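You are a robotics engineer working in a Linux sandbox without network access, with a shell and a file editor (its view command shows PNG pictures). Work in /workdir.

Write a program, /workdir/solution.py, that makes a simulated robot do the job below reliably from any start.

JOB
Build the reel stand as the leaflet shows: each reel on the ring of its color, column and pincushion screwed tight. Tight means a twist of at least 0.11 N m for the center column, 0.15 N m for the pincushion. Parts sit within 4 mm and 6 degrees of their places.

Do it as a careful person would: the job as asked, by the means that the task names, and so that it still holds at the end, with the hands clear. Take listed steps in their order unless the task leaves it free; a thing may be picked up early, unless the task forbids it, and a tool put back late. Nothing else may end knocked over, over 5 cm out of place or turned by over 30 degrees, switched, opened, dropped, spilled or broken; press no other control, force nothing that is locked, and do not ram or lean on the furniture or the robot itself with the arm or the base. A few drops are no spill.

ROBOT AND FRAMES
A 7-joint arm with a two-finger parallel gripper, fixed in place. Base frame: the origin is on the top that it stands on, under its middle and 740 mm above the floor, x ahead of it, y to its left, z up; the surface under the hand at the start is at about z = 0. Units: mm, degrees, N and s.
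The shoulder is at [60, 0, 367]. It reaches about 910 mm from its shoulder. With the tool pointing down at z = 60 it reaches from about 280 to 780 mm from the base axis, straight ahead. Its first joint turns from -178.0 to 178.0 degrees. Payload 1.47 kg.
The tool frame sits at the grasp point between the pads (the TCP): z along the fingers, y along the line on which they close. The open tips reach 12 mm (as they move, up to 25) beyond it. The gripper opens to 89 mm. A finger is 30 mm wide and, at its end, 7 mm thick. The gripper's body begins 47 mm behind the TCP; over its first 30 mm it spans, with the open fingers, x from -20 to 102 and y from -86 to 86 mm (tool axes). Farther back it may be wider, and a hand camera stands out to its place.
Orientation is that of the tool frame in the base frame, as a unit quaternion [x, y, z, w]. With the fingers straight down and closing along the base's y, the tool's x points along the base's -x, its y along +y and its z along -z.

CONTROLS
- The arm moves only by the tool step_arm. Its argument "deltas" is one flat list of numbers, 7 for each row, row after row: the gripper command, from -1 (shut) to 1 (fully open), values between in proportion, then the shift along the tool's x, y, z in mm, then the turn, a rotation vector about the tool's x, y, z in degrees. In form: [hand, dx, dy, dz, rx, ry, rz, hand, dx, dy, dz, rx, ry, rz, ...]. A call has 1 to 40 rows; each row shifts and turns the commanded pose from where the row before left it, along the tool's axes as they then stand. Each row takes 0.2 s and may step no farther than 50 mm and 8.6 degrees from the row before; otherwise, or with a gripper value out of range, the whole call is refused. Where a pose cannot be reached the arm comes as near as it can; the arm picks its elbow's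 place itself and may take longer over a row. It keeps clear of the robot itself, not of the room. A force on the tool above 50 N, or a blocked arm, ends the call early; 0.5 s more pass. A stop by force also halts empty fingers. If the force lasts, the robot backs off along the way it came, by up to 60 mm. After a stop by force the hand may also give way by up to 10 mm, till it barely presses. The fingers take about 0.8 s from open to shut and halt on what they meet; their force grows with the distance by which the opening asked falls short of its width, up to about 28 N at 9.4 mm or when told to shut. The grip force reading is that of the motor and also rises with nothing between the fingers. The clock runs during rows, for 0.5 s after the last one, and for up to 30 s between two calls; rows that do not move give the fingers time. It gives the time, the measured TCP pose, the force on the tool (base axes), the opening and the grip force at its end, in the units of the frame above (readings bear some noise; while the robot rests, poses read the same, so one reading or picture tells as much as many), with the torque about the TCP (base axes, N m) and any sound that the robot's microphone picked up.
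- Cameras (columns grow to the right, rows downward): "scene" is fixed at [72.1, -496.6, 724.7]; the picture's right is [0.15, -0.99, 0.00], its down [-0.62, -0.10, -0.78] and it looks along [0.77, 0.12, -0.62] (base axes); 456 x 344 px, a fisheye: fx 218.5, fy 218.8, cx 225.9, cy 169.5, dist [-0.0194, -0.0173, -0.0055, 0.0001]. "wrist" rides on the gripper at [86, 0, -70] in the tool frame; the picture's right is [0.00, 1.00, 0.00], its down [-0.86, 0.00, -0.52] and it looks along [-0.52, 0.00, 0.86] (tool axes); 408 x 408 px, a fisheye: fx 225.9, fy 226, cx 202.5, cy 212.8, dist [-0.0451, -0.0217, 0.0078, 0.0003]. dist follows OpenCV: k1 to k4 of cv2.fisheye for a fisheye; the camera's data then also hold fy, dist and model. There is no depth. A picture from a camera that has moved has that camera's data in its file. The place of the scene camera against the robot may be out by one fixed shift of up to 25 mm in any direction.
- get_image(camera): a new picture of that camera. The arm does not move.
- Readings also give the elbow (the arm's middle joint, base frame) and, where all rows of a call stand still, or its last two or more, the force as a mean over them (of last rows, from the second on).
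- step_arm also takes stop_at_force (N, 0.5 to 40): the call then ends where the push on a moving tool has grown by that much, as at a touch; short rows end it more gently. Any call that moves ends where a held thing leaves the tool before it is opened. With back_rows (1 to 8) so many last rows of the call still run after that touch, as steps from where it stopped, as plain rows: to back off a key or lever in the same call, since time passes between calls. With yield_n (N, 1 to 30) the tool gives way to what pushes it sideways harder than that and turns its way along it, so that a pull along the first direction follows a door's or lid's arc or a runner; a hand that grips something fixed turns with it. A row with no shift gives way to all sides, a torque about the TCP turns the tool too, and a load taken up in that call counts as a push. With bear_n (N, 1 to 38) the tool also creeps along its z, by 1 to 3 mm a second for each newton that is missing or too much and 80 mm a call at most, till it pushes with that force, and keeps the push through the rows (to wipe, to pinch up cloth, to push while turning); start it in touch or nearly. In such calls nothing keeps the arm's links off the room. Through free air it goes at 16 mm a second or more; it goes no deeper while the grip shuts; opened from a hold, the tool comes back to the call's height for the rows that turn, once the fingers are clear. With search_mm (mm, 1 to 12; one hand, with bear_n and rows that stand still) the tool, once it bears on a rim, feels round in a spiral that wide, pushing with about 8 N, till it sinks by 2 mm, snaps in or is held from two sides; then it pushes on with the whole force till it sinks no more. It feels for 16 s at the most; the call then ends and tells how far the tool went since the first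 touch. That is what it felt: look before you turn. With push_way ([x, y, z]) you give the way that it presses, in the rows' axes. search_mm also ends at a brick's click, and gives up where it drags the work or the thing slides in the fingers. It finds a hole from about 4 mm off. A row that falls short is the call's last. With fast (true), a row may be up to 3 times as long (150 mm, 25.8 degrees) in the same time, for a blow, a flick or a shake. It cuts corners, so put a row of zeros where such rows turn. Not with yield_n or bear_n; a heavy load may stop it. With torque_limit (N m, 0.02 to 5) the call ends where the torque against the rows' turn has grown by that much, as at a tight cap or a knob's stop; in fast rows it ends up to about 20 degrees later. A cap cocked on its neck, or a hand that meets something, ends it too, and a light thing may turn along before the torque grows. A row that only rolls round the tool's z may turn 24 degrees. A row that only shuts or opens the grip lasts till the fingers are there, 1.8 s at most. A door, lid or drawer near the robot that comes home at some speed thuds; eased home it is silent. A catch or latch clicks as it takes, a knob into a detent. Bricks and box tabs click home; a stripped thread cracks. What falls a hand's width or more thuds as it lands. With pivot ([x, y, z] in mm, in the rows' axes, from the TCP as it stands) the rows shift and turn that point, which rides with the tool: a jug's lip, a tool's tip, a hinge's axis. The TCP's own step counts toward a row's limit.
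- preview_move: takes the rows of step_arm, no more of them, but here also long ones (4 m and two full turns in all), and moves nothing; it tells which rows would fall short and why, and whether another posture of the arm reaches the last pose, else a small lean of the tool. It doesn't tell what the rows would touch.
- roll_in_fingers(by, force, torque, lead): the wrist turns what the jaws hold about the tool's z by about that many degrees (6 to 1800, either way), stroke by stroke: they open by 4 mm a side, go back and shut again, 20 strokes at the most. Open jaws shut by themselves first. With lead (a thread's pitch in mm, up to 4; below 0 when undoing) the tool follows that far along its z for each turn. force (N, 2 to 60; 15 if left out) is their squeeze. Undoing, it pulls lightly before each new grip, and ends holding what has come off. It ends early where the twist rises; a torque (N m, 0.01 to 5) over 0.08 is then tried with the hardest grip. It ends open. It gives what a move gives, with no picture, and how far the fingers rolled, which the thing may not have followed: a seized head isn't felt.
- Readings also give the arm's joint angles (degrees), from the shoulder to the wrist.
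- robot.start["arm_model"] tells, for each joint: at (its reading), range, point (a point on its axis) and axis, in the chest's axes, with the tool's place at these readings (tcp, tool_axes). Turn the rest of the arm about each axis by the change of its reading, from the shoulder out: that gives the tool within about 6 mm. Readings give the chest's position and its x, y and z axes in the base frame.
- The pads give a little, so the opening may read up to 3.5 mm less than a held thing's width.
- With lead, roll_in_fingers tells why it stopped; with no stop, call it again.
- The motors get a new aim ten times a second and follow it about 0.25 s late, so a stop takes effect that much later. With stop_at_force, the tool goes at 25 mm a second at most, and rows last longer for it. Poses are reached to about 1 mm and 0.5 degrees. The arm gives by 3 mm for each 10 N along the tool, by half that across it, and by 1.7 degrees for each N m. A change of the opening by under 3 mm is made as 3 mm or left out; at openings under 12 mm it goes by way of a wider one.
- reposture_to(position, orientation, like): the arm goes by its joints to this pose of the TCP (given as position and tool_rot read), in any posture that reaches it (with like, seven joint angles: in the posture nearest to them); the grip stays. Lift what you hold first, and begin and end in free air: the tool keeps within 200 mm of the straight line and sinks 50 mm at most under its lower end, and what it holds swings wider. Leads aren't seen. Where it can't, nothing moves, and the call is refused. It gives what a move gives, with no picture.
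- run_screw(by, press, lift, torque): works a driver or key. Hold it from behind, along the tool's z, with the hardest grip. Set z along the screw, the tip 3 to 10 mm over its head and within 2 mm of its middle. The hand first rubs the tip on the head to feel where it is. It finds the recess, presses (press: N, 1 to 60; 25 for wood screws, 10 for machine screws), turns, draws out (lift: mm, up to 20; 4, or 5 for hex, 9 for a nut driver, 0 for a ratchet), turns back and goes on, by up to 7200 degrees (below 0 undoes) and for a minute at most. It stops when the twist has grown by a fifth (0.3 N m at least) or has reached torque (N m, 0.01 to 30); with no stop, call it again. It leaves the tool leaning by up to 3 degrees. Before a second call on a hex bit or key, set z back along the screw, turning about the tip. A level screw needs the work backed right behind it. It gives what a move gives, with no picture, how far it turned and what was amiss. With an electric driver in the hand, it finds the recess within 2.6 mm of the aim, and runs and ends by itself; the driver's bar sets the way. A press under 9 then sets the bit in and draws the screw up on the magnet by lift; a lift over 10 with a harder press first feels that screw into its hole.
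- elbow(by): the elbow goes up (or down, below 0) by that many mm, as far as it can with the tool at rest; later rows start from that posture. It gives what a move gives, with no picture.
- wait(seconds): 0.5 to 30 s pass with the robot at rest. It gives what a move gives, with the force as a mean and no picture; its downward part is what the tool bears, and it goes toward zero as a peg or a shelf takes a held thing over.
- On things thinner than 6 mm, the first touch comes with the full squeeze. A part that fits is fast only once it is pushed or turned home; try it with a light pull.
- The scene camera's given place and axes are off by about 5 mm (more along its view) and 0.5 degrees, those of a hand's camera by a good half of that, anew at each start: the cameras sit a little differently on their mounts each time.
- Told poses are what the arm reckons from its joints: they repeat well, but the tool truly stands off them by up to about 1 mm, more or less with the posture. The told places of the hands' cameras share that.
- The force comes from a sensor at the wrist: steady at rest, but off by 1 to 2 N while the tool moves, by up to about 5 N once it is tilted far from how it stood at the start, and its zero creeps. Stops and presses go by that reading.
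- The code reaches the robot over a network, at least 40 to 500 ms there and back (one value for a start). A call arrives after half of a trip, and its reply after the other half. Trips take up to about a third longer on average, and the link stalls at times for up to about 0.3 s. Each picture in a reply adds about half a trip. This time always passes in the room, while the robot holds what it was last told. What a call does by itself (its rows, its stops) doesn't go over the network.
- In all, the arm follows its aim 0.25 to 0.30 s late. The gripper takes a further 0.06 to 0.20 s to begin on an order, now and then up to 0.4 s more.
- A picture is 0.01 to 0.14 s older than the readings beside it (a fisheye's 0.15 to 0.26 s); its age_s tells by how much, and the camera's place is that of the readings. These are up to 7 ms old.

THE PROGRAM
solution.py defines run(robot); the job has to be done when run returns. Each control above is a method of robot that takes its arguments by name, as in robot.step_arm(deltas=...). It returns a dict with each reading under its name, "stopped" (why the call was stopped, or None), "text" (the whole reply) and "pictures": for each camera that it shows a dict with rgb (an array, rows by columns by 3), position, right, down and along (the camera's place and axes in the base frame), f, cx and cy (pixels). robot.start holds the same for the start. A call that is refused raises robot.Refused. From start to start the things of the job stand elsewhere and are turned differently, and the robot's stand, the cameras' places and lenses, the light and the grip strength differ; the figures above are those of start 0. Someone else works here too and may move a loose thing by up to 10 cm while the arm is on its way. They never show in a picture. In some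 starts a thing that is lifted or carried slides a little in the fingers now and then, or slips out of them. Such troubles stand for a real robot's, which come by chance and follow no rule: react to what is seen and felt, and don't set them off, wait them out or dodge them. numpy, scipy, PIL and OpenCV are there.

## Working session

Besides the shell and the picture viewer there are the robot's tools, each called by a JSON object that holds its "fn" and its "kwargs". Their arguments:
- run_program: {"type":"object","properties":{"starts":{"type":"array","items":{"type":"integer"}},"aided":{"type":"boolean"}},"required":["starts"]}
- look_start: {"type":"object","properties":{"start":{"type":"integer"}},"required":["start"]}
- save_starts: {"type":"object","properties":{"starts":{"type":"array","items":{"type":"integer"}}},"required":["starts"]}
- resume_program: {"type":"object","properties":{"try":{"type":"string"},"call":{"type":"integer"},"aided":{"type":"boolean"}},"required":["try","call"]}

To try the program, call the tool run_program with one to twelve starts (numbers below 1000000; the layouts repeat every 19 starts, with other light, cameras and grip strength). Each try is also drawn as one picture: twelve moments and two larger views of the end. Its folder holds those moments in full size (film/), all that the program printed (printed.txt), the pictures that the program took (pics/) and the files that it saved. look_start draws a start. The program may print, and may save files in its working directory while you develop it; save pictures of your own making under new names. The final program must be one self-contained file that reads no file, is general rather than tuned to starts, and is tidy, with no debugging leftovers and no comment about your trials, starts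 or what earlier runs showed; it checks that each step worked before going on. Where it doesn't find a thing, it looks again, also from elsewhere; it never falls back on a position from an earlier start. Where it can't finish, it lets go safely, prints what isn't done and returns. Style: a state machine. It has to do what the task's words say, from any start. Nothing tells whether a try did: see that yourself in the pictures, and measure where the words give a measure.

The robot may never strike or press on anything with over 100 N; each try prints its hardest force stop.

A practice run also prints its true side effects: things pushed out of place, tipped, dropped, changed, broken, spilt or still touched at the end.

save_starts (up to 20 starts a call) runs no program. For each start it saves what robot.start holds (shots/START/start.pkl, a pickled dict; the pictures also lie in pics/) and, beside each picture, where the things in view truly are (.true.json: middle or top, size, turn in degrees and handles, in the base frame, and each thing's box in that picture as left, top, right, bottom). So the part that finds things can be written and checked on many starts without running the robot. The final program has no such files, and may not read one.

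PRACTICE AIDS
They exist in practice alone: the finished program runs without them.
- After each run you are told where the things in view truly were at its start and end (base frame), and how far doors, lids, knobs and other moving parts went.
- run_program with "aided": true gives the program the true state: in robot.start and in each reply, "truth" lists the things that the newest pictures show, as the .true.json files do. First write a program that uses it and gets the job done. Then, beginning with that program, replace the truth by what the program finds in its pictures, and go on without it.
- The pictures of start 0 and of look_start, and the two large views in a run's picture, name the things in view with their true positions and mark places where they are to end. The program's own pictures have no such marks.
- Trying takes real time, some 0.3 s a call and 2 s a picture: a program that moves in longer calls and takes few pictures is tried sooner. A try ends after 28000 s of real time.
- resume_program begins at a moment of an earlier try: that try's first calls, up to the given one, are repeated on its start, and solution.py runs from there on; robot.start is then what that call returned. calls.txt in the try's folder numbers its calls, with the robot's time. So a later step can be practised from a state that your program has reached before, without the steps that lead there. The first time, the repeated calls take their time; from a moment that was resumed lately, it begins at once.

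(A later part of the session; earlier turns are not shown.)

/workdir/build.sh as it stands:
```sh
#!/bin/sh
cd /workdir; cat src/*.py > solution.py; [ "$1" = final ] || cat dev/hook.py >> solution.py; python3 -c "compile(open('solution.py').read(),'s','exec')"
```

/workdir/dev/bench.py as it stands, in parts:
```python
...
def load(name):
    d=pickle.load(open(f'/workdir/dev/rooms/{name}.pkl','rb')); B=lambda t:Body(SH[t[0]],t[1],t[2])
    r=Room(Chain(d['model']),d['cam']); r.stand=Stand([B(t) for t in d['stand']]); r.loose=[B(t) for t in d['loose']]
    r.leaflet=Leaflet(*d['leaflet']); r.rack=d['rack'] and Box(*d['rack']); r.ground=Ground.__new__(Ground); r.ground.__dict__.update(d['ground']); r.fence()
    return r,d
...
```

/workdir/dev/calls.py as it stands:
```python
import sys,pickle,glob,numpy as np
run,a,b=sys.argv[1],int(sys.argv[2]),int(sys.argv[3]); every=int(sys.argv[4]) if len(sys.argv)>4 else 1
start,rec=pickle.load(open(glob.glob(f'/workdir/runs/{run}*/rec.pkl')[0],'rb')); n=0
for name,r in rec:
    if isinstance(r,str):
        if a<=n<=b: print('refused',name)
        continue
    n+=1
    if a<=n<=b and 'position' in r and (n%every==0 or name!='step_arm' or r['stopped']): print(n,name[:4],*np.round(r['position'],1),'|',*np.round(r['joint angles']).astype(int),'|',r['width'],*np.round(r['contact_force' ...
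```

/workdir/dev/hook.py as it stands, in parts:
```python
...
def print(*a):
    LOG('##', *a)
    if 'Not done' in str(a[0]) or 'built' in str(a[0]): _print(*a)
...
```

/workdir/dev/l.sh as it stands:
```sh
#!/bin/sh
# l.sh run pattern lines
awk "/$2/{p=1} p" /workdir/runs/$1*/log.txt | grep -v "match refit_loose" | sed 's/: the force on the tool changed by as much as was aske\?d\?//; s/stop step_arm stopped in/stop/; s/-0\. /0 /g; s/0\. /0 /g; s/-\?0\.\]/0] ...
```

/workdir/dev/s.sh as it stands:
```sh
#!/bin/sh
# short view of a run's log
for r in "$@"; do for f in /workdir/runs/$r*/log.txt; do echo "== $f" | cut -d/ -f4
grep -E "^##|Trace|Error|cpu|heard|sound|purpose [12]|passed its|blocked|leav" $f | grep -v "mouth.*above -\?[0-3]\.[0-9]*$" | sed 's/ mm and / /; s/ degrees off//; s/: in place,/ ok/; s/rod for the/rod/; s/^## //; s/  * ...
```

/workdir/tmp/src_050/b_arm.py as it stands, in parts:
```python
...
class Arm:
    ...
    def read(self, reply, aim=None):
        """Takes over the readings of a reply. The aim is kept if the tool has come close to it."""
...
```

```bash
cd /workdir; dev/l.sh 049_start125 "409 764s" 95 | grep -v "^ stand\|SLID" | sed 's/stop row [0-9]* //' | cut -c1-135
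```

```text
[409 764s] pick rod for the red reel
 part [594. 197.9 50.8] T[0 -0.1 -1.2] tilt 0/0
 match pick rod 0.63
 held [-0.1 0 27.9] 0.00 w 5.60 purpose 0 [ 18. 36. 3. 104. -2. 40 -99.]
[421 787s] insert rod for the red reel
 [374. 85.6 102.2] [0.6 0.8 0.6] [-0.07, 0.14, 0.01] 5.60
## GAUGE [ 0 0 4.6]
 inhand [ 0 0 0] [0 0 0] m 0.40 T[ 0.2 0.3 -5.4] tilt 0/0
 inhand [-1.5 0 0 ] [0 0 0] m 0.46 T[-0.7 -0.8 -5. ] tilt 0/0
 inhand [-1.5 0 0 ] [ 0 0 0] m 0.43 T[-1.5 -1.5 -5.5] tilt 0/0
 [373.9 77.6 97. ] [0.2 0.2 0.6] [-0.02, 0.06, 0.01] 5.60
 lower: mouth [0 0] above 11.00
 inhand [ 0 0 -1.5] [0 0 0] m 0.42 T[-1.4 -2.4 -4. ] tilt 0/0
 inhand [0 0 0] [0 0 0] m 0.50 T[-2.1 -1.5 -3.2] tilt 0/0
 [373.3 77.7 96.9] [0.4 0.7 0.9] [-0.11, 0.09, 0.0] 5.60
 lower: mouth [0 0] above 12.40
 inhand [0 0 -1.5] [ 0 0 0] m 0.46 T[-1.6 -1.5 -2.6] tilt 0/0
 [375.6 87.9 102.8] [0 0.6 1.2] [-0.07, 0.0, 0.01] 5.60
## GAUGE [ 0 0 3.6]
 inhand [0 0 -1.5] [ 0 0 0] m 0.43 T[-1.5 -1.6 -3.8] tilt 0/1
 inhand [0 0 0] [0 0 0] m 0.47 T[-2.3 -2.2 -4.5] tilt 0/0
 [373.7 78.8 97. ] [0.3 0.1 1.2] [-0.01, 0.03, 0.02] 5.60
 lower: mouth [1.1 1.1] above 11.88
 inhand [0 0 -1.5] [0 0 0] m 0.52 T[-2.4 -1.4 -3.1] tilt 0/0
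 inhand [ 0 0 0] [0 0 0] m 0.50 T[-1.8 -2.3 -2.6] tilt 0/0
 inhand [0 0 0] [0 0 0] m 0.46 T[-1.7 -2.4 -2.7] tilt 0/1
 lower: mouth [-1.1 -1.1] above -2.51
 inhand [0 0 0] [ 0 0 0] m 0.30 T[-2. -2.1 -2.9] tilt 0/0
 letgo [369.9 73.7 8.5] [ 11. 9. 2. 159. -3. 12. -30]
[479 884s] check rod for the red reel
 match check rod 0.61
## rod for the red reel: in place, 0.2 mm and 0.2 degrees off
 rods [-4.4 0 ] T[-0.3 -0.5 -0.6] tilt 3/3 [0.2 0.2] T[-0.6 -0.6 -0.5] tilt 0/0
[490 898s] begin_step rod for the blue reel
[490 898s] locate rod for the blue reel
[490 898s] seek rod for the blue reel
 find rod [(0.63, [508, 136, 29], 89), (0.45, [471, 180, 50], 1), (0.41, [463, 200, 17], 69)]
[501 918s] locate rod for the blue reel
 find rod [(0.69, [393, 94, 31], 94), (0.18, [426, 98, 53], 4), (0.15, [420, 111, 53], 4)]
[514 952s] locate rod for the blue reel
 find rod [(0.79, [394, 93, 29], 90), (0.14, [426, 99, 51], 2), (0.13, [355, -17, 53], 3)]
[525 980s] pick rod for the blue reel
 part [393.7 93.1 28.7] T[-0.3 0.1 -0.3] tilt 90/90
 match pick rod 0.61
 held [-19.5 0 39.1] 60.00 w 5.60 purpose 0 [ 17. 31. 1. 118. -3. 61. -3.]
[537 1005s] insert rod for the blue reel
 inhand [0 0 0] [0 0 0] m 0.32 T[-0.4 0.7 -0.2] tilt 0/180
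 inhand [ 0 0 0] [ 0 0 0] m 0.41 T[ 0.1 0.6 -0.1] tilt 0/180
 [328.1 2.4 89.8] [0.9 0.4 1.2] [-0.07, 0.06, 0.08] 5.60
 lower: mouth [0 0] above -0.17
 inhand [ 0 0 0] [0 0 0] m 0.37 T[-0.1 0.5 -0.7] tilt 0/180
 letgo [320.7 25.6 9.8] [ -37. 31. 8. 136. 36. 68. -167.]
[555 1037s] check rod for the blue reel
 match check rod 0.66
## rod for the blue reel: in place, 0.1 mm and 0.3 degrees off
 rods [-4.4 0.2] T[-0.4 -0.6 -0.6] tilt 3/3 [ 0.5 0 ] T[-0.8 -0.8 -0.5] tilt 0/0 [0 -0.4] T[-0.4 0 -0.5] tilt 0/180
[566 1056s] begin_step green reel
[566 1056s] locate green reel
 find green reel [(0.86, [680, 168, 19], 85), (0.41, [678, 170, 49], 0)]
[576 1075s] pick green reel
 part [680.3 168.4 18.6] T[-0.7 0.4 -0.4] tilt 85/84
 match pick green reel 0.82
 held [8. 0 8.2] 90.20 w 34.90 purpose 2 [ 16. 53. -1. 84. -5. 40 -125.]
[588 1101s] set_down green reel
 inhand [ 0 0 0] [0 0 0] m 0.75 T[-0.9 0.3 -0.7] tilt 85/85
 inhand [0 0 0] [0 0 0] m 0.85 T[ 1.4 0.4 -0.3] tilt 85/84
 [592.5 34.5 27.3] [0.5 0 0.6] [0.0, 0.05, 0.0] 34.90
 letgo [622.5 36.5 16.3] [ 3. 45. 0 105. -1. 35. 0]
[602 1126s] locate green reel
```

```bash
cd /workdir; awk 'length>120{print FILENAME":"FNR": "$0}' src/*.py; python3 tmp/t61.py; ./build.sh; rm -rf tmp/src_050; cp -r src tmp/src_050; df -h /workdir | tail -1; free -m | head -2
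```

```text
unused arg outline others
/dev/vda        252G  9.4G   72G  12% /
               total        used        free      shared  buff/cache   available
Mem:            3984         387        3015          13         827        3597
```

{"fn": "run_program", "kwargs": {"starts": [120,121,122,123,124,126,127,128,129,130,131,132], "aided": true}}

```text
start 120: the program ran to its end; ended at 1195 s after 757 calls; force stops 0; side effects: none; picture: runs/050_start120/film.png
truly, at the start (base frame, mm): cotton reel middle [748.0, -171.0, 23.0], turned 149.0 degrees; cotton reel middle [527.0, -196.0, 23.0], turned 165.0 degrees; brass rod middle [560.0, -330.0, 52.0], turned 0.0 degrees; cotton reel middle [748.0, -276.0, 23.0], turned -179.0 degrees; top plate middle [92.0, -287.0, 26.0], turned 179.0 degrees; thimble middle [142.0, -216.0, 19.0], turned -1.0 degrees; center column middle [221.0, -413.0, 13.0], turned -74.0 degrees; pincushion middle [207.0, -243.0, 31.0], turned -1.0 degrees; stand leaflet middle [194.0, -556.0, 133.0], turned 177.0 degrees; top parts board middle [137.0, -287.0, 9.0], turned 179.0 degrees; orange shorts middle [-145.0, -225.0, 42.0], its own corners (two of the hem, then the upper outer ends) [[-117.0, -177.0, 1.0], [-201.0, -211.0, 1.0], [-169.0, -263.0, 4.0], [-120.0, -262.0, 1.0]], the middle of its top edge [-125.0, -299.0, 2.0], 19% lying open; stand foot middle [380.0, -280.0, 21.0], turned 180.0 degrees
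truly, at the end (base frame, mm): cotton reel middle [381.0, -320.0, 49.0], turned 24.0 degrees; cotton reel middle [344.0, -260.0, 49.0], turned 170.0 degrees; top plate middle [380.0, -278.0, 95.0], turned 180.0 degrees; thimble middle [380.0, -214.0, 37.0], turned 103.0 degrees; pincushion middle [380.0, -279.0, 127.0], turned 11.0 degrees; stand foot middle [380.0, -279.0, 21.0], turned 180.0 degrees; top parts board middle [137.0, -287.0, 9.0], turned 179.0 degrees; reel board middle [610.0, -290.0, 16.0], turned 180.0 degrees; stand leaflet middle [194.0, -556.0, 133.0], turned 177.0 degrees
The reel stand is built.

start 121: the program ran to its end; ended at 1389 s after 807 calls; force stops 0; side effects: none; picture: runs/050_start121/film.png
truly, at the start (base frame, mm): brass rod middle [638.0, 157.0, 52.0], turned 49.0 degrees; cotton reel middle [492.0, 226.0, 23.0], turned 15.0 degrees; brass rod middle [605.0, 120.0, 52.0], turned 49.0 degrees; cotton reel middle [444.0, 94.0, 27.0], turned -108.0 degrees; brass rod middle [572.0, 82.0, 52.0], turned 49.0 degrees; cotton reel middle [557.0, 309.0, 23.0], turned 83.0 degrees; top plate middle [209.0, -216.0, 26.0], turned -135.0 degrees; thimble middle [193.0, -129.0, 19.0], turned 45.0 degrees; center column middle [259.0, -302.0, 20.0], turned -126.0 degrees; pincushion middle [258.0, -103.0, 31.0], turned 45.0 degrees; stand leaflet middle [439.0, -342.0, 133.0], turned -133.0 degrees; stand foot middle [396.0, 0.0, 21.0], turned -135.0 degrees; top parts board middle [240.0, -184.0, 9.0], turned -135.0 degrees
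truly, at the end (base frame, mm): cotton reel middle [407.0, 39.0, 49.0], turned 149.0 degrees; cotton reel middle [356.0, -11.0, 49.0], turned -4.0 degrees; top plate middle [396.0, -1.0, 95.0], turned -137.0 degrees; thimble middle [350.0, 46.0, 37.0], turned 171.0 degrees; pincushion middle [396.0, 0.0, 127.0], turned 21.0 degrees; stand foot middle [396.0, 0.0, 21.0], turned -135.0 degrees; reel board middle [575.0, 146.0, 16.0], turned -131.0 degrees; top parts board middle [240.0, -184.0, 9.0], turned -135.0 degrees; stand leaflet middle [439.0, -342.0, 133.0], turned -133.0 degrees; small neck band middle [741.0, 104.0, 2.0], its own corners [[660.0, 73.0, 1.0], [706.0, 25.0, 1.0], [709.0, 24.0, 2.0], [661.0, 70.0, 3.0]], 56% lying open
The reel stand is built.

start 122: the program ran to its end; ended at 1827 s after 1045 calls; force stops 0; side effects: none; picture: runs/050_start122/film.png
truly, at the start (base frame, mm): cotton reel middle [704.0, -184.0, 23.0], turned 28.0 degrees; cotton reel middle [552.0, -197.0, 23.0], turned 149.0 degrees; brass rod middle [554.0, -337.0, 52.0], turned 2.0 degrees; cotton reel middle [732.0, -305.0, 17.0], turned 103.0 degrees; top plate middle [95.0, -306.0, 26.0], turned -178.0 degrees; thimble middle [142.0, -233.0, 19.0], turned 2.0 degrees; center column middle [194.0, -341.0, 21.0], turned -98.0 degrees; pincushion middle [208.0, -257.0, 31.0], turned 2.0 degrees; stand leaflet middle [139.0, -517.0, 133.0], turned 180.0 degrees; top parts board middle [140.0, -305.0, 9.0], turned -178.0 degrees; orange shorts middle [-145.0, -225.0, 42.0], its own corners (two of the hem, then the upper outer ends) [[-117.0, -177.0, 1.0], [-201.0, -211.0, 1.0], [-169.0, -263.0, 4.0], [-120.0, -262.0, 1.0]], the middle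 of its top edge [-125.0, -299.0, 2.0], 19% lying open; stand foot middle [380.0, -280.0, 21.0], turned 180.0 degrees
truly, at the end (base frame, mm): brass rod middle [344.0, -261.0, 54.0], turned 75.0 degrees; cotton reel middle [415.0, -259.0, 49.0], turned -23.0 degrees; brass rod middle [416.0, -259.0, 54.0], turned 165.0 degrees; cotton reel middle [381.0, -321.0, 49.0], turned 9.0 degrees; cotton reel middle [344.0, -261.0, 49.0], turned 92.0 degrees; top plate middle [380.0, -281.0, 95.0], turned 179.0 degrees; thimble middle [380.0, -214.0, 37.0], turned 71.0 degrees; center column middle [380.0, -280.0, 71.0], turned -53.0 degrees; pincushion middle [380.0, -280.0, 127.0], turned -32.0 degrees; stand foot middle [380.0, -280.0, 21.0], turned 180.0 degrees; reel board middle [603.0, -295.0, 16.0], turned -178.0 degrees; top parts board middle [140.0, -305.0, 9.0], turned -178.0 degrees; stand leaflet middle [139.0, -517.0, 133.0], turned 180.0 degrees; small neck band middle [697.0, -450.0, 2.0], its own corners [[618.0, -415.0, 1.0], [617.0, -481.0, 1.0], [618.0, -484.0, 2.0], [618.0, -418.0, 3.0]], 56% lying open
The reel stand is built.

start 123: the program ran to its end; ended at 1655 s after 913 calls; force stops 0; side effects: none; picture: runs/050_start123/film.png
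truly, at the start (base frame, mm): brass rod middle [610.0, -330.0, 52.0], turned 0.0 degrees; cotton reel middle [581.0, -247.0, 31.0], turned 173.0 degrees; brass rod middle [560.0, -330.0, 52.0], turned 0.0 degrees; cotton reel middle [512.0, -174.0, 17.0], turned 4.0 degrees; brass rod middle [510.0, -330.0, 52.0], turned 0.0 degrees; cotton reel middle [646.0, -287.0, 31.0], turned 20.0 degrees; top plate middle [45.0, -300.0, 26.0], turned 180.0 degrees; thimble middle [95.0, -228.0, 19.0], turned 0.0 degrees; center column middle [173.0, -398.0, 19.0], turned -131.0 degrees; pincushion middle [160.0, -255.0, 31.0], turned 0.0 degrees; stand leaflet middle [58.0, -559.0, 133.0], turned 178.0 degrees; top parts board middle [90.0, -300.0, 9.0], turned 180.0 degrees; stand foot middle [330.0, -280.0, 21.0], turned 180.0 degrees; orange shorts middle [-195.0, -225.0, 42.0], its own corners (two of the hem, then the upper outer ends) [[-167.0, -177.0, 1.0], [-251.0, -211.0, 1.0], [-219.0, -263.0, 4.0], [-170.0, -262.0, 1.0]], the middle of its top edge [-175.0, -299.0, 2.0], 19% lying open
truly, at the end (base frame, mm): cotton reel middle [331.0, -321.0, 49.0], turned 72.0 degrees; cotton reel middle [293.0, -260.0, 49.0], turned -70.0 degrees; top plate middle [330.0, -280.0, 95.0], turned -180.0 degrees; thimble middle [329.0, -215.0, 37.0], turned -171.0 degrees; pincushion middle [330.0, -280.0, 127.0], turned -20.0 degrees; stand foot middle [330.0, -280.0, 21.0], turned 180.0 degrees; top parts board middle [90.0, -300.0, 9.0], turned 180.0 degrees; reel board middle [560.0, -290.0, 16.0], turned 180.0 degrees; stand leaflet middle [58.0, -559.0, 133.0], turned 178.0 degrees
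The reel stand is built.

start 124: the program ran to its end; ended at 1555 s after 843 calls; force stops 0; side effects: none; picture: runs/050_start124/film.png
truly, at the start (base frame, mm): brass rod middle [660.0, -330.0, 52.0], turned 0.0 degrees; cotton reel middle [747.0, -308.0, 23.0], turned 13.0 degrees; brass rod middle [610.0, -330.0, 52.0], turned 0.0 degrees; cotton reel middle [491.0, -398.0, 17.0], turned 101.0 degrees; brass rod middle [560.0, -330.0, 52.0], turned 0.0 degrees; cotton reel middle [627.0, -263.0, 31.0], turned 111.0 degrees; top plate middle [97.0, -284.0, 26.0], turned 177.0 degrees; thimble middle [151.0, -215.0, 19.0], turned -3.0 degrees; center column middle [250.0, -405.0, 13.0], turned -44.0 degrees; pincushion middle [214.0, -245.0, 31.0], turned -3.0 degrees; stand foot middle [380.0, -280.0, 21.0], turned 180.0 degrees; reel board middle [610.0, -290.0, 16.0], turned -180.0 degrees; small neck band middle [697.0, -450.0, 2.0], its own corners [[618.0, -415.0, 1.0], [617.0, -481.0, 1.0], [618.0, -484.0, 2.0], [618.0, -418.0, 3.0]], 56% lying open; top parts board middle [142.0, -286.0, 9.0], turned 177.0 degrees
truly, at the end (base frame, mm): cotton reel middle [381.0, -322.0, 49.0], turned 19.0 degrees; cotton reel middle [343.0, -261.0, 49.0], turned 18.0 degrees; top plate middle [380.0, -281.0, 95.0], turned -178.0 degrees; thimble middle [378.0, -215.0, 37.0], turned -113.0 degrees; pincushion middle [379.0, -280.0, 127.0], turned -54.0 degrees; stand foot middle [379.0, -280.0, 21.0], turned -180.0 degrees; top parts board middle [142.0, -286.0, 9.0], turned 177.0 degrees; reel board middle [610.0, -290.0, 16.0], turned 180.0 degrees; stand leaflet middle [140.0, -555.0, 133.0], turned -179.0 degrees
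The reel stand is built.

start 126: the program ran to its end; ended at 1552 s after 920 calls; force stops 0; side effects: none; picture: runs/050_start126/film.png
truly, at the start (base frame, mm): brass rod middle [560.0, -330.0, 52.0], turned 0.0 degrees; cotton reel middle [511.0, -172.0, 23.0], turned 178.0 degrees; brass rod middle [510.0, -330.0, 52.0], turned 0.0 degrees; cotton reel middle [436.0, -186.0, 17.0], turned -171.0 degrees; brass rod middle [460.0, -330.0, 52.0], turned 0.0 degrees; cotton reel middle [504.0, -276.0, 31.0], turned -132.0 degrees; top plate middle [-1.0, -308.0, 26.0], turned 179.0 degrees; thimble middle [50.0, -237.0, 19.0], turned -1.0 degrees; center column middle [249.0, -407.0, 13.0], turned -89.0 degrees; pincushion middle [115.0, -265.0, 31.0], turned -1.0 degrees; reel board middle [510.0, -290.0, 16.0], turned -180.0 degrees; stand foot middle [280.0, -280.0, 21.0], turned 180.0 degrees; grey cardigan middle [809.0, -245.0, 28.0], its own corners (two of the hem, then the upper outer ends) [[883.0, -253.0, 3.0], [730.0, -315.0, 3.0], [754.0, -244.0, 5.0], [811.0, -188.0, 2.0]], the middle of its top edge [836.0, -303.0, 2.0], 16% lying open; small neck band middle [597.0, -450.0, 2.0], its own corners [[518.0, -415.0, 1.0], [517.0, -481.0, 1.0], [518.0, -484.0, 2.0], [518.0, -418.0, 3.0]], 56% lying open
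truly, at the end (base frame, mm): cotton reel middle [314.0, -258.0, 49.0], turned -49.0 degrees; brass rod middle [314.0, -258.0, 54.0], turned 160.0 degrees; cotton reel middle [281.0, -321.0, 49.0], turned -4.0 degrees; cotton reel middle [243.0, -261.0, 49.0], turned 137.0 degrees; top plate middle [279.0, -281.0, 95.0], turned -179.0 degrees; thimble middle [280.0, -215.0, 37.0], turned -126.0 degrees; center column middle [280.0, -280.0, 71.0], turned 66.0 degrees; pincushion middle [280.0, -280.0, 127.0], turned -17.0 degrees; stand foot middle [280.0, -280.0, 21.0], turned 180.0 degrees; reel board middle [510.0, -290.0, 16.0], turned -180.0 degrees; top parts board middle [44.0, -308.0, 9.0], turned 179.0 degrees; small neck band middle [597.0, -450.0, 2.0], its own corners [[518.0, -415.0, 1.0], [517.0, -481.0, 1.0], [518.0, -484.0, 2.0], [518.0, -418.0, 3.0]], 56% lying open
The reel stand is built.

start 127: the program ran to its end; ended at 1995 s after 975 calls; force stops 0; side effects: none; picture: runs/050_start127/film.png
truly, at the start (base frame, mm): brass rod middle [660.0, -330.0, 52.0], turned 0.0 degrees; cotton reel middle [651.0, -189.0, 23.0], turned 113.0 degrees; brass rod middle [610.0, -330.0, 52.0], turned 0.0 degrees; cotton reel middle [486.0, -224.0, 17.0], turned 90.0 degrees; brass rod middle [560.0, -330.0, 52.0], turned 0.0 degrees; cotton reel middle [725.0, -255.0, 23.0], turned 148.0 degrees; top plate middle [101.0, -282.0, 26.0], turned -172.0 degrees; thimble middle [140.0, -203.0, 19.0], turned 8.0 degrees; center column middle [209.0, -357.0, 21.0], turned 176.0 degrees; pincushion middle [208.0, -221.0, 31.0], turned 8.0 degrees; stand foot middle [380.0, -280.0, 21.0], turned -180.0 degrees; reel board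 middle [610.0, -290.0, 16.0], turned 180.0 degrees
truly, at the end (base frame, mm): cotton reel middle [415.0, -258.0, 49.0], turned -118.0 degrees; cotton reel middle [344.0, -260.0, 49.0], turned 76.0 degrees; top plate middle [380.0, -280.0, 95.0], turned -179.0 degrees; thimble middle [380.0, -215.0, 37.0], turned 113.0 degrees; center column middle [380.0, -280.0, 71.0], turned -91.0 degrees; pincushion middle [380.0, -280.0, 127.0], turned -39.0 degrees; stand foot middle [380.0, -280.0, 21.0], turned 180.0 degrees; top parts board middle [145.0, -275.0, 9.0], turned -172.0 degrees; reel board middle [610.0, -290.0, 16.0], turned 180.0 degrees; stand leaflet middle [122.0, -523.0, 133.0], turned -177.0 degrees
The reel stand is built.

start 128: the program ran to its end; ended at 1840 s after 1030 calls; force stops 0; side effects: none; picture: runs/050_start128/film.png
truly, at the start (base frame, mm): brass rod middle [280.0, 510.0, 52.0], turned 90.0 degrees; cotton reel middle [174.0, 466.0, 31.0], turned -152.0 degrees; brass rod middle [280.0, 460.0, 52.0], turned 90.0 degrees; cotton reel middle [241.0, 390.0, 31.0], turned -136.0 degrees; brass rod middle [280.0, 410.0, 52.0], turned 90.0 degrees; cotton reel middle [215.0, 584.0, 17.0], turned -173.0 degrees; top plate middle [250.0, -55.0, 26.0], turned -90.0 degrees; thimble middle [178.0, -5.0, 19.0], turned 90.0 degrees; center column middle [374.0, -12.0, 13.0], turned 144.0 degrees; pincushion middle [357.0, 86.0, 28.0], turned 11.0 degrees; stand foot middle [230.0, 230.0, 21.0], turned -90.0 degrees; reel board middle [240.0, 460.0, 16.0], turned -90.0 degrees; small neck band middle [400.0, 547.0, 2.0], its own corners [[365.0, 468.0, 1.0], [431.0, 467.0, 1.0], [434.0, 468.0, 2.0],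 [368.0, 468.0, 3.0]], 56% lying open; top parts board middle [250.0, -10.0, 9.0], turned -90.0 degrees
truly, at the end (base frame, mm): cotton reel middle [210.0, 265.0, 49.0], turned -31.0 degrees; cotton reel middle [270.0, 231.0, 49.0], turned -147.0 degrees; brass rod middle [271.0, 230.0, 54.0], turned 47.0 degrees; top plate middle [229.0, 230.0, 95.0], turned 30.0 degrees; thimble middle [165.0, 230.0, 37.0], turned 7.0 degrees; center column middle [230.0, 230.0, 71.0], turned 145.0 degrees; pincushion middle [230.0, 230.0, 127.0], turned -176.0 degrees; stand foot middle [230.0, 230.0, 21.0], turned -90.0 degrees; reel board middle [240.0, 460.0, 16.0], turned -90.0 degrees; top parts board middle [250.0, -10.0, 9.0], turned -90.0 degrees; small neck band middle [400.0, 547.0, 2.0], its own corners [[365.0, 468.0, 1.0], [431.0, 467.0, 1.0], [434.0, 468.0, 2.0], [368.0, 468.0, 3.0]], 56% lying open; stand leaflet middle [505.0, -8.0, 133.0], turned -94.0 degrees
The reel stand is built.

start 129: the program ran to its end; ended at 1549 s after 1035 calls; force stops 0; side effects: none; picture: runs/050_start129/film.png
truly, at the start (base frame, mm): brass rod middle [330.0, 560.0, 52.0], turned 90.0 degrees; cotton reel middle [182.0, 650.0, 23.0], turned 127.0 degrees; brass rod middle [330.0, 510.0, 52.0], turned 90.0 degrees; cotton reel middle [345.0, 380.0, 17.0], turned 18.0 degrees; brass rod middle [330.0, 460.0, 52.0], turned 90.0 degrees; cotton reel middle [196.0, 491.0, 27.0], turned 125.0 degrees; top plate middle [288.0, -4.0, 26.0], turned -93.0 degrees; thimble middle [219.0, 50.0, 19.0], turned 87.0 degrees; center column middle [307.0, 180.0, 15.0], turned -68.0 degrees; pincushion middle [250.0, 113.0, 31.0], turned 87.0 degrees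; stand foot middle [280.0, 280.0, 21.0], turned -90.0 degrees; top parts board middle [291.0, 41.0, 9.0], turned -93.0 degrees; reel board middle [290.0, 510.0, 16.0], turned -90.0 degrees; stand leaflet middle [539.0, 42.0, 133.0], turned -83.0 degrees
truly, at the end (base frame, mm): brass rod middle [260.0, 243.0, 54.0], turned 28.0 degrees; cotton reel middle [258.0, 314.0, 49.0], turned -104.0 degrees; cotton reel middle [321.0, 281.0, 49.0], turned 41.0 degrees; cotton reel middle [260.0, 243.0, 49.0], turned 14.0 degrees; top plate middle [279.0, 279.0, 95.0], turned 30.0 degrees; thimble middle [215.0, 280.0, 37.0], turned -143.0 degrees; pincushion middle [280.0, 280.0, 127.0], turned 65.0 degrees; stand foot middle [280.0, 280.0, 21.0], turned -90.0 degrees; top parts board middle [291.0, 41.0, 9.0], turned -93.0 degrees; reel board middle [290.0, 510.0, 16.0], turned -90.0 degrees; stand leaflet middle [539.0, 42.0, 133.0], turned -83.0 degrees
The reel stand is built.

start 130: the program ran to its end; ended at 1556 s after 906 calls; force stops 0; side effects: none; picture: runs/050_start130/film.png
truly, at the start (base frame, mm): brass rod middle [330.0, 560.0, 52.0], turned 90.0 degrees; cotton reel middle [232.0, 499.0, 31.0], turned 123.0 degrees; brass rod middle [330.0, 510.0, 52.0], turned 90.0 degrees; cotton reel middle [210.0, 386.0, 17.0], turned 172.0 degrees; brass rod middle [330.0, 460.0, 52.0], turned 90.0 degrees; cotton reel middle [257.0, 640.0, 23.0], turned 167.0 degrees; top plate middle [293.0, -3.0, 26.0], turned -88.0 degrees; thimble middle [219.0, 45.0, 19.0], turned 92.0 degrees; center column middle [377.0, -7.0, 21.0], turned -148.0 degrees; pincushion middle [245.0, 111.0, 31.0], turned 92.0 degrees; stand leaflet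 middle [567.0, 49.0, 133.0], turned -91.0 degrees; top parts board middle [292.0, 42.0, 9.0], turned -88.0 degrees; stand foot middle [280.0, 280.0, 21.0], turned -90.0 degrees
truly, at the end (base frame, mm): cotton reel middle [258.0, 314.0, 49.0], turned 125.0 degrees; cotton reel middle [320.0, 281.0, 49.0], turned 108.0 degrees; top plate middle [279.0, 279.0, 95.0], turned -89.0 degrees; pincushion middle [280.0, 280.0, 127.0], turned 57.0 degrees; stand foot middle [280.0, 280.0, 21.0], turned -90.0 degrees; reel board middle [290.0, 510.0, 16.0], turned -90.0 degrees; top parts board middle [292.0, 42.0, 9.0], turned -88.0 degrees; stand leaflet middle [567.0, 49.0, 133.0], turned -91.0 degrees; small neck band middle [450.0, 598.0, 2.0], its own corners [[415.0, 518.0, 1.0], [481.0, 518.0, 1.0], [484.0, 519.0, 2.0], [417.0, 518.0, 3.0]], 56% lying open
The reel stand is built.

start 131: the program ran to its end; ended at 1570 s after 968 calls; force stops 0; side effects: none; picture: runs/050_start131/film.png
truly, at the start (base frame, mm): brass rod middle [637.0, 141.0, 52.0], turned 36.0 degrees; cotton reel middle [541.0, 191.0, 31.0], turned 71.0 degrees; brass rod middle [597.0, 111.0, 52.0], turned 36.0 degrees; cotton reel middle [691.0, 173.0, 27.0], turned 65.0 degrees; cotton reel middle [530.0, 266.0, 23.0], turned 151.0 degrees; top plate middle [196.0, -206.0, 26.0], turned -145.0 degrees; thimble middle [196.0, -119.0, 19.0], turned 35.0 degrees; center column middle [294.0, -239.0, 21.0], turned 30.0 degrees; pincushion middle [264.0, -103.0, 31.0], turned 35.0 degrees; stand foot middle [396.0, 0.0, 21.0], turned -135.0 degrees; reel board middle [573.0, 143.0, 16.0], turned -144.0 degrees
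truly, at the end (base frame, mm): cotton reel middle [405.0, 40.0, 49.0], turned 19.0 degrees; cotton reel middle [424.0, -28.0, 49.0], turned -50.0 degrees; cotton reel middle [356.0, -12.0, 49.0], turned 71.0 degrees; top plate middle [394.0, 0.0, 95.0], turned -137.0 degrees; thimble middle [350.0, 47.0, 37.0], turned 180.0 degrees; center column middle [395.0, 0.0, 71.0], turned -56.0 degrees; pincushion middle [395.0, 0.0, 127.0], turned 80.0 degrees; stand foot middle [395.0, 0.0, 21.0], turned -136.0 degrees; reel board middle [573.0, 143.0, 16.0], turned -144.0 degrees; top parts board middle [233.0, -180.0, 9.0], turned -145.0 degrees; stand leaflet middle [397.0, -378.0, 133.0], turned -132.0 degrees; small neck band middle [741.0, 104.0, 2.0], its own corners [[660.0, 73.0, 1.0], [706.0, 25.0, 1.0], [709.0, 24.0, 2.0], [661.0, 70.0, 3.0]], 56% lying open
The reel stand is built.

start 132: the program ran to its end; ended at 1485 s after 854 calls; force stops 0; side effects: none; picture: runs/050_start132/film.png
truly, at the start (base frame, mm): brass rod middle [678.0, -332.0, 52.0], turned 6.0 degrees; cotton reel middle [621.0, -226.0, 31.0], turned -75.0 degrees; brass rod middle [629.0, -337.0, 52.0], turned 6.0 degrees; cotton reel middle [511.0, -336.0, 23.0], turned -88.0 degrees; brass rod middle [579.0, -342.0, 52.0], turned 6.0 degrees; cotton reel middle [708.0, -278.0, 31.0], turned -140.0 degrees; top plate middle [94.0, -315.0, 26.0], turned -176.0 degrees; thimble middle [139.0, -240.0, 19.0], turned 4.0 degrees; center column middle [183.0, -367.0, 21.0], turned 4.0 degrees; pincushion middle [206.0, -263.0, 31.0], turned 4.0 degrees; stand foot middle [380.0, -280.0, 21.0], turned 180.0 degrees; reel board middle [625.0, -297.0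, 16.0], turned -174.0 degrees
truly, at the end (base frame, mm): cotton reel middle [414.0, -258.0, 49.0], turned 63.0 degrees; cotton reel middle [343.0, -260.0, 49.0], turned -80.0 degrees; top plate middle [379.0, -280.0, 95.0], turned -180.0 degrees; thimble middle [379.0, -215.0, 37.0], turned 62.0 degrees; pincushion middle [379.0, -280.0, 127.0], turned 11.0 degrees; stand foot middle [379.0, -280.0, 21.0], turned 180.0 degrees; top parts board middle [139.0, -312.0, 9.0], turned -176.0 degrees; reel board middle [625.0, -297.0, 16.0], turned -174.0 degrees; stand leaflet middle [113.0, -554.0, 133.0], turned -177.0 degrees
The reel stand is built.
```

```bash
cd /workdir; dev/s.sh 050 | sed 's/P \([12]\) \[[^]]*\]/P\1/g; s/rod [a-z]* reel ok[ 0-9.]*;//g; s/[a-z]* reel ok;//g' | cut -c1-700
```

```text
050_start120
P2;P1;centre column ok, 0.32 N m;SLID [ 0 0 -2] left 2;BADFIT [-1 0 -4];thimble ok;top plate ok;pincushion ok, 0.42 N m;The reel stand is built.;cpu 77;
050_start121
P1;centre column ok, 0.36 N m;BADFIT [ 2 0 -2];thimble ok;top plate ok;P1;pincushion ok, 0.31 N m;The reel stand is built.;cpu 87;
050_start122
P2;P1;heard: thud;centre column: the arm was stopped (the held thing left the tool; the commanded pose is no;P2;P1;heard: thud;centre column: the arm was stopped (the held thing left the tool; the commanded pose is no;P1;centre column: the arm was stopped (the held thing left the tool; the commanded pose is no;centre column ok, 0.28 N m;heard: thud;red reel: the arm was stopped (the held thing left the tool; the commanded pose is now the;P2;P1;thimble ok;top plate ok;pincushion ok, 0.46 N m;The reel stand is built.;cpu 114;
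050_start123
stop reposture_to the arm was blocked (arm near the robot's body); the commanded pose is ;centre column: the arm was stopped (the arm was blocked (arm near the robot's body); the c;stop reposture_to the arm was blocked (arm near the robot's body); the commanded pose is ;centre column: the arm was stopped (the arm was blocked (arm near the robot's body); the c;stop reposture_to the arm was blocked (arm near the robot's body); the commanded pose is ;centre column: the arm was stopped (the arm was blocked (arm near the robot's body); the c;stop reposture_to the arm was blocked (arm near the robot's body); the commanded pose is ;centre column: the arm was stopped (the arm was blocked (arm near t
050_start124
P2;P1;centre column ok, 0.33 N m;P2;SLID [0 0 3] left 0;SLID [5 0 1] left 3;SLID [ 2 0 -2] left 3;blue reel: the arm was stopped (the held thing left the tool; the commanded pose is now th;thimble ok;top plate ok;pincushion ok, 0.43 N m;The reel stand is built.;cpu 90;
050_start126
P2;P1;centre column ok, 0.34 N m;P2;P1;heard: thud;green reel: the arm was stopped (the held thing left the tool; the commanded pose is now t;P2;BADFIT [-2 -1 1];SLID [-2 0 1] left 3;SLID [-2 0 3] left 3;thimble ok;top plate ok;pincushion ok, 0.38 N m;The reel stand is built.;cpu 104;
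050_start127
P1;centre column: it slipped out of the fingers;P2;P1;centre column ok, 0.32 N m;GAUGE [-0. 0. -0.1];SLID [ 1 -1 -2] left 3;P2;heard: thud;green reel: the arm was stopped (the held thing left the tool; the commanded pose is now t;P2;P1;BADFIT [-2 1 -5];thimble ok;top plate ok;pincushion ok, 0.48 N m;The reel stand is built.;cpu 100;
050_start128
P2;P1;SLID [0 0 4] left 2;centre column ok, 0.35 N m;GAUGE [ 0. -0. -0.7];SLID [ 2 0 -2] left 3;GAUGE [ 0. -0. -1.5];BADFIT [ 1 -1 -3];P2;P1;SLID [ 0 -1 5] left 5;SLID [-2 0 5] left 6;SLID [-3 0 5] left 6;SLID [-3 0 4] left 5;SLID [-3 0 5] left 5;SLID [-3 0 5] left 6;SLID [-3 0 4] left 6;SLID [-5 1 5] left 7;SLID [-5 0 5] left 7;thimble ok;P1;top plate ok;P1;pincushion ok, 0.30 N m;The reel stand is built.;cpu 108;
050_start129
P2;centre column: the arm finds no way there;P2;P1;centre column ok, 0.27 N m;P2;P1;SLID [-1 1 2] left 2;thimble ok;P1;top plate ok;P1;pincushion ok, 0.38 N m;The reel stand is built.;cpu 100;
050_start130
P2;P1;centre column ok, 0.27 N m;P2;heard: thud;red reel: the arm was stopped (the held thing left the tool; the commanded pose is now the;thimble ok;P1;top plate ok;P1;SLID [2 1 2] left 1;pincushion ok, 0.47 N m;The reel stand is built.;cpu 100;
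050_start131
P2;P1;centre column ok, 0.39 N m;heard: thud;green reel: the arm was stopped (the held thing left the tool; the commanded pose is now t;P2;P1;thimble ok;top plate ok;P1;SLID [-3 0 0] left 1;pincushion ok, 0.55 N m;The reel stand is built.;cpu 99;
050_start132
P2;P1;centre column ok, 0.29 N m;SLID [ 2 1 -1] left 3;GAUGE [ 0. -0. -1.1];SLID [ 2 1 -2] left 3;SLID [ 2 1 -2] left 2;thimble ok;top plate ok;pincushion ok, 0.40 N m;The reel stand is built.;cpu 134;
```

```bash
cd /workdir; grep -nE "^##|^\[|stop repo|held|letgo" runs/050_start123*/log.txt | sed 's/the commanded pose is//; s/the arm was blocked//' | cut -c1-140 | head -50
```

```text
1:[0 0s] find_foot centre column
3:   stop reposture_to  (arm near the robot's body);  [  72.2 -345.3  339.1] [0.  0.1 0. ] [-0.03, -0.02, 0.01] 88.90
5:## centre column: the arm was stopped ( (arm near the robot's body);  now the measured one)
6:[7 10s] recover centre column
7:[7 10s] find_foot centre column
9:   stop reposture_to  (arm near the robot's body);  [  72.2 -346.4  339. ] [0. 0. 0.] [-0.03, -0.02, 0.01] 88.90
11:## centre column: the arm was stopped ( (arm near the robot's body);  now the measured one)
12:[14 17s] recover centre column
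13:[14 17s] find_foot centre column
15:   stop reposture_to  (arm near the robot's body);  [  72.2 -346.4  339. ] [ 0.1  0.1 -0.2] [-0.04, -0.01, 0.01] 88.90
17:## centre column: the arm was stopped ( (arm near the robot's body);  now the measured one)
18:[21 24s] recover centre column
19:[21 24s] find_foot centre column
21:   stop reposture_to  (arm near the robot's body);  [  72.2 -346.4  339. ] [0.  0.1 0. ] [-0.03, -0.02, 0.01] 88.90
23:## centre column: the arm was stopped ( (arm near the robot's body);  now the measured one)
24:[28 31s] recover centre column
25:[28 31s] find_foot centre column
27:   stop reposture_to  (arm near the robot's body);  [  72.2 -346.4  339. ] [ 0.1  0.1 -0.1] [-0.05, -0.02, 0.0] 88.90
29:## centre column: the arm was stopped ( (arm near the robot's body);  now the measured one)
30:[35 38s] recover centre column
31:[35 38s] find_foot centre column
34:[46 50s] measure_foot centre column
37:[68 84s] survey centre column
47:[88 114s] begin_step centre column
48:[88 114s] locate centre column
52:[97 137s] pick centre column
56:  held [-3.   0.  26.7] 45.00 w 25.50 purpose 1 [-110.   36.   19.  159.  -22.  -43.  -42.]
57:[111 162s] set_down centre column
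61:  letgo [488.8 -40.    1.1] [-3. 57.  0. 78. -4. 89. -4.]
62:[127 190s] locate centre column
65:[141 209s] pick centre column
68:  held [-0.2  0.   6.9] 0.10 w 26.00 purpose 0 [ -5.  21.   0. 137.  -0.  22. -88.]
69:[153 233s] insert centre column
77:[167 255s] screw centre column
83:[183 371s] tighten centre column
84:  letgo  [ -9.  21. -32. 144.  32.  21.  59.]
85:[214 407s] check centre column
88:## centre column: in place, 0.9 mm and 0.2 degrees off, tightened with 0.38 N m
89:[224 420s] begin_step rod for the green reel
90:[224 420s] locate rod for the green reel
97:[234 436s] pick rod for the green reel
100:  held [-0.3  0.  28.3] 0.10 w 6.00 purpose 0 [-37.  34.   1. 108.  -1.  38. -83.]
101:[246 458s] insert rod for the green reel
109:  letgo [ 329.2 -320.7    9.7] [-51.  21.   1. 139.  -1.  20.  43.]
110:[263 485s] check rod for the green reel
113:## rod for the green reel: in place, 0.2 mm and 0.2 degrees off
115:[274 500s] begin_step rod for the red reel
116:[274 500s] locate rod for the red reel
122:[285 516s] pick rod for the red reel
125:  held [ 0.1  0.  28.9] 0.20 w 5.70 purpose 0 [-34.  41.   1.  95.  -1.  44. 102.]
```

```bash
cd /workdir; python3 dev/calls.py 050_start123 1 47 | cut -c1-140; python3 - <<'EOF'
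import pickle,glob
for r in ['050_start123','048_start104','036_start85','032_start66']:
    s,rec=pickle.load(open(glob.glob(f'runs/{r}*/rec.pkl')[0],'rb')); print(r,s['position'],s['joint angles'],s['pictures']['scene']['position'],[ (n[:4],x['joint angles'][0]) for n,x in rec[:14] if not isinstance(x,str) and n=='reposture_to'])
EOF
```

```text
1 step 76.9 -504.4 257.1 | -82 11 -6 116 1 54 91 | 88.9 0 0 0 
refused reposture_to
3 step 72.0 -345.4 339.1 | -88 -42 0 158 -1 42 0 | 88.9 0 0 0 
4 step 72.2 -345.3 339.1 | -88 -42 0 158 -1 43 1 | 88.9 0 0 0 
6 repo 72.2 -345.3 339.1 | -88 -42 0 158 -1 43 1 | 88.9 0 0 0 was blocked (arm near the robot's body); t
refused reposture_to
7 step 72.2 -345.3 339.1 | -88 -42 0 158 -1 43 1 | 88.9 0 0 0 
8 step 72.2 -345.3 339.1 | -88 -42 0 158 -1 43 1 | 88.9 0 0 0 
refused reposture_to
10 step 72.2 -346.3 338.9 | -88 -42 0 158 -1 42 1 | 88.9 0 0 0 
11 step 72.2 -346.4 339.0 | -88 -42 0 158 -1 42 1 | 88.9 0 0 0 
13 repo 72.2 -346.4 339.0 | -88 -42 0 158 -1 42 1 | 88.9 0 0 0 was blocked (arm near the robot's body); t
refused reposture_to
14 step 72.2 -346.4 339.0 | -88 -42 0 158 -1 42 1 | 88.9 0 0 0 
15 step 72.2 -346.4 339.0 | -88 -42 0 158 -1 42 1 | 88.9 0 0 0 
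refused reposture_to
17 step 72.2 -346.4 339.0 | -88 -42 0 158 -1 42 1 | 88.9 0 0 0 
18 step 72.2 -346.4 339.0 | -88 -42 0 158 -1 42 1 | 88.9 0 0 0 
20 repo 72.2 -346.4 339.0 | -88 -42 0 158 -1 42 1 | 88.9 0 0 0 was blocked (arm near the robot's body); t
refused reposture_to
21 step 72.2 -346.4 339.0 | -88 -42 0 158 -1 42 1 | 88.9 0 0 0 
22 step 72.2 -346.4 339.0 | -88 -42 0 158 -1 42 1 | 88.9 0 0 0 
refused reposture_to
24 step 72.2 -346.4 339.0 | -88 -42 0 158 -1 42 1 | 88.9 0 0 0 
25 step 72.2 -346.4 339.0 | -88 -42 0 158 -1 42 1 | 88.9 0 0 0 
27 repo 72.2 -346.4 339.0 | -88 -42 0 158 -1 42 1 | 88.9 0 0 0 was blocked (arm near the robot's body); t
refused reposture_to
28 step 72.2 -346.4 339.0 | -88 -42 0 158 -1 42 1 | 88.9 0 0 0 
29 step 72.2 -346.4 339.0 | -88 -42 0 158 -1 42 1 | 88.9 0 0 0 
refused reposture_to
31 step 72.2 -346.4 339.0 | -88 -42 0 158 -1 42 1 | 88.9 0 0 0 
32 step 72.2 -346.4 339.0 | -88 -42 0 158 -1 42 1 | 88.9 0 0 0 
34 repo 72.2 -346.4 339.0 | -88 -42 0 158 -1 42 1 | 88.9 0 0 0 was blocked (arm near the robot's body); t
refused reposture_to
35 step 72.2 -346.4 339.0 | -88 -42 0 158 -1 42 1 | 88.9 0 0 0 
36 step 72.2 -346.4 339.0 | -88 -42 0 158 -1 42 1 | 88.9 0 0 0 
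refused reposture_to
38 step 72.2 -346.4 339.0 | -88 -42 0 158 -1 42 1 | 88.9 0 0 0 
39 step 72.2 -346.4 339.0 | -88 -42 0 158 -1 42 1 | 88.9 0 0 0 
41 repo 271.7 -336.8 344.2 | -58 -29 0 148 0 41 0 | 88.9 0 0 0 
42 step 270.6 -336.7 344.3 | -58 -29 0 148 0 41 0 | 88.9 0 0 0 
44 repo 410.6 -185.4 344.3 | -28 -29 0 148 -1 41 1 | 88.9 0 0 0 
45 step 410.5 -185.8 344.4 | -28 -29 0 148 0 41 1 | 88.9 0 0 0 
47 repo 330.7 -276.6 126.3 | -43 7 -2 150 2 18 -8 | 88.9 0 0 0 
050_start123 [76.9, -504.4, 257.1] [-82.5, 10.9, -5.8, 115.6, 1.4, 53.5, 90.9] [ 217.7 -483.6  559.3] [('repo', -87.5)]
048_start104 [312.4, -339.7, 292.5] [-56.8, -6.5, 3.3, 130.0, 0.5, 56.5, 126.2] [418.8 632.8 729.6] [('repo', -53.4), ('repo', -23.0), ('repo', -53.5), ('repo', -51.6)]
036_start85 [116.5, -459.4, 345.3] [-84.0, -2.0, 1.0, 116.2, 0.0, 65.8, 97.0] [395.7 471.8 581.8] [('repo', -53.6), ('repo', -22.7), ('repo', -42.7)]
032_start66 [398.4, -58.5, 352.2] [70.4, -60.7, -55.5, 133.2, -46.0, 91.5, -146.6] [  65.9 -477.7  574.5] [('repo', 48.6), ('repo', 30.0), ('repo', 9.7), ('repo', -9.5), ('repo', -9.6), ('repo', 19.6), ('repo', -9.8), ('repo', -38.9)]
```

View /workdir/runs/050_start123/film.png

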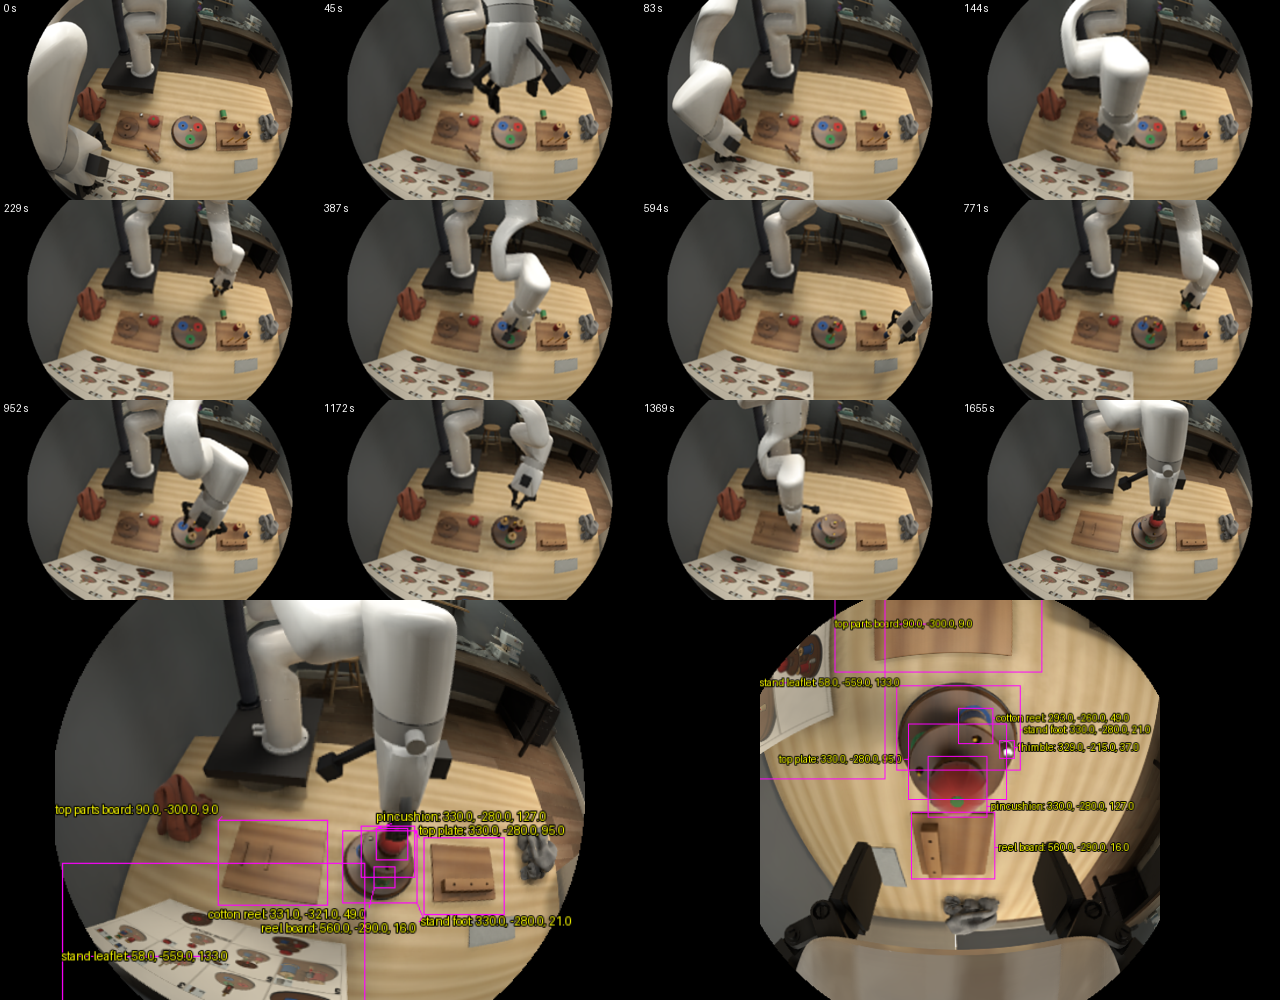

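```bash
cd /workdir; sed -n 1,8p runs/050_start123/calls.txt | cut -c1-220; python3 - <<'EOF'
import pickle,glob,numpy as np
for f in sorted(glob.glob('runs/0[345]*/rec.pkl')):
    if '042_start88' in f or '050_start123' in f: continue
    if 'REFUSED' not in open(f.replace('rec.pkl','log.txt')).read(): continue
    s,rec=pickle.load(open(f,'rb')); last=s; n=0; c=0
    for k,(name,r) in enumerate(rec):
        if isinstance(r,str):
            nxt=rec[k+1][1]; c+=1
            if c<3 and not isinstance(nxt,str): print(f[5:17],n,np.round(last['joint angles']).astype(int),'->',np.round(nxt['joint angles']).astype(int),np.round(nxt['position']).astype(int),(nxt['stopped'] or '')[:30])
        else:
            n+=1
            if 'joint angles' in r: last=r
EOF
```

```text
1 0.9 s step_arm
2 1.2 s get_image
3 5.6 s step_arm
4 6.7 s step_arm
5 7.0 s get_image
6 8.1 s reposture_to
7 9.6 s step_arm
8 10.7 s step_arm
031_start61/ 2 [-79   9  -4 120   1  51  96] -> [-84 -38   0 155   0  42   0] [ 101 -359  342] 
031_start61/ 16 [-53 -29   0 148   0  41   0] -> [-87 -38   3 155   3  42  -2] [ 100 -359  342] 
034_start72/ 454 [108  32  -4 140  26 -46  42] -> [109  44  -4 134  27 -49  41] [ 26 557 115] 
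034_start73/ 620 [ 90   2  20 152  13  45  19] -> [ 50  25  85 143 -37  62   4] [-140  238  159] 
034_start73/ 624 [ 53  28  85 137 -36  72   3] -> [ 50  25  85 139 -32  72  10] [-122  234  179] 
035_start73/ 5 [ 94 -10   2 159  24  45  37] -> [101   4  13 142   5  54  10] [-84 285 160] 
036_start85/ 2 [-84  -2   1 116   0  66  97] -> [-84 -38   1 154   1  42  -1] [ 105 -360  343] 
042_start91/ 85 [ 64  25  -1 112 -12  61 -69] -> [  93   44   12   86  -49   60 -102] [ 41 635 157] 
042_start91/ 512 [108  32  -5 140  24 -45  42] -> [109  44  -4 134  25 -50  41] [ 26 558 115] 
042_start94/ 9 [-57 -29   0 148   0  41   0] -> [-91 -42   4 158   4  43  -3] [  76 -348  340] 
048_start101 2 [-89 -21   5 135   2  66  95] -> [-85 -38   1 155   1  42   0] [  99 -359  342] 
048_start104 9 [-54 -29   0 148   0  41   0] -> [-86 -38   2 155   2  42  -2] [ 101 -360  342] 
048_start105 2 [-85  -2   1 127   0  55  96] -> [-87 -39   2 156   2  42  -2] [  95 -356  342] 
048_start105 740 [-13  15  -8 157  32 -36  20] -> [-27  -4 -14 158  40   4  44] [ 347 -292  188] 
049_start110 502 [ 39  53  41 157 -27 -78 -22] -> [ 23  77  48 151 -22 -55 -35] [ 11 468 105] 
049_start110 517 [ 51  64  66 146   6 -87 -65] -> [  -4  -24   70  124 -155  -67   87] [ 89 292 325] 
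049_start118 2 [-85   8  -4 116   1  56  90] -> [-90 -43   0 159   1  42  -1] [  66 -342  338] 
050_start122 2 [-89 -12   5 144   1  48  95] -> [-86 -39   2 155   2  42  -1] [  97 -358  342] 
050_start129 77 [ 64  25  -1 112 -12  61 -68] -> [  92   44   12   86  -49   60 -101] [ 39 635 156] 
050_start129 567 [108  32  -4 140  26 -45  41] -> [108  43  -4 134  26 -49  40] [ 26 558 116] 
```

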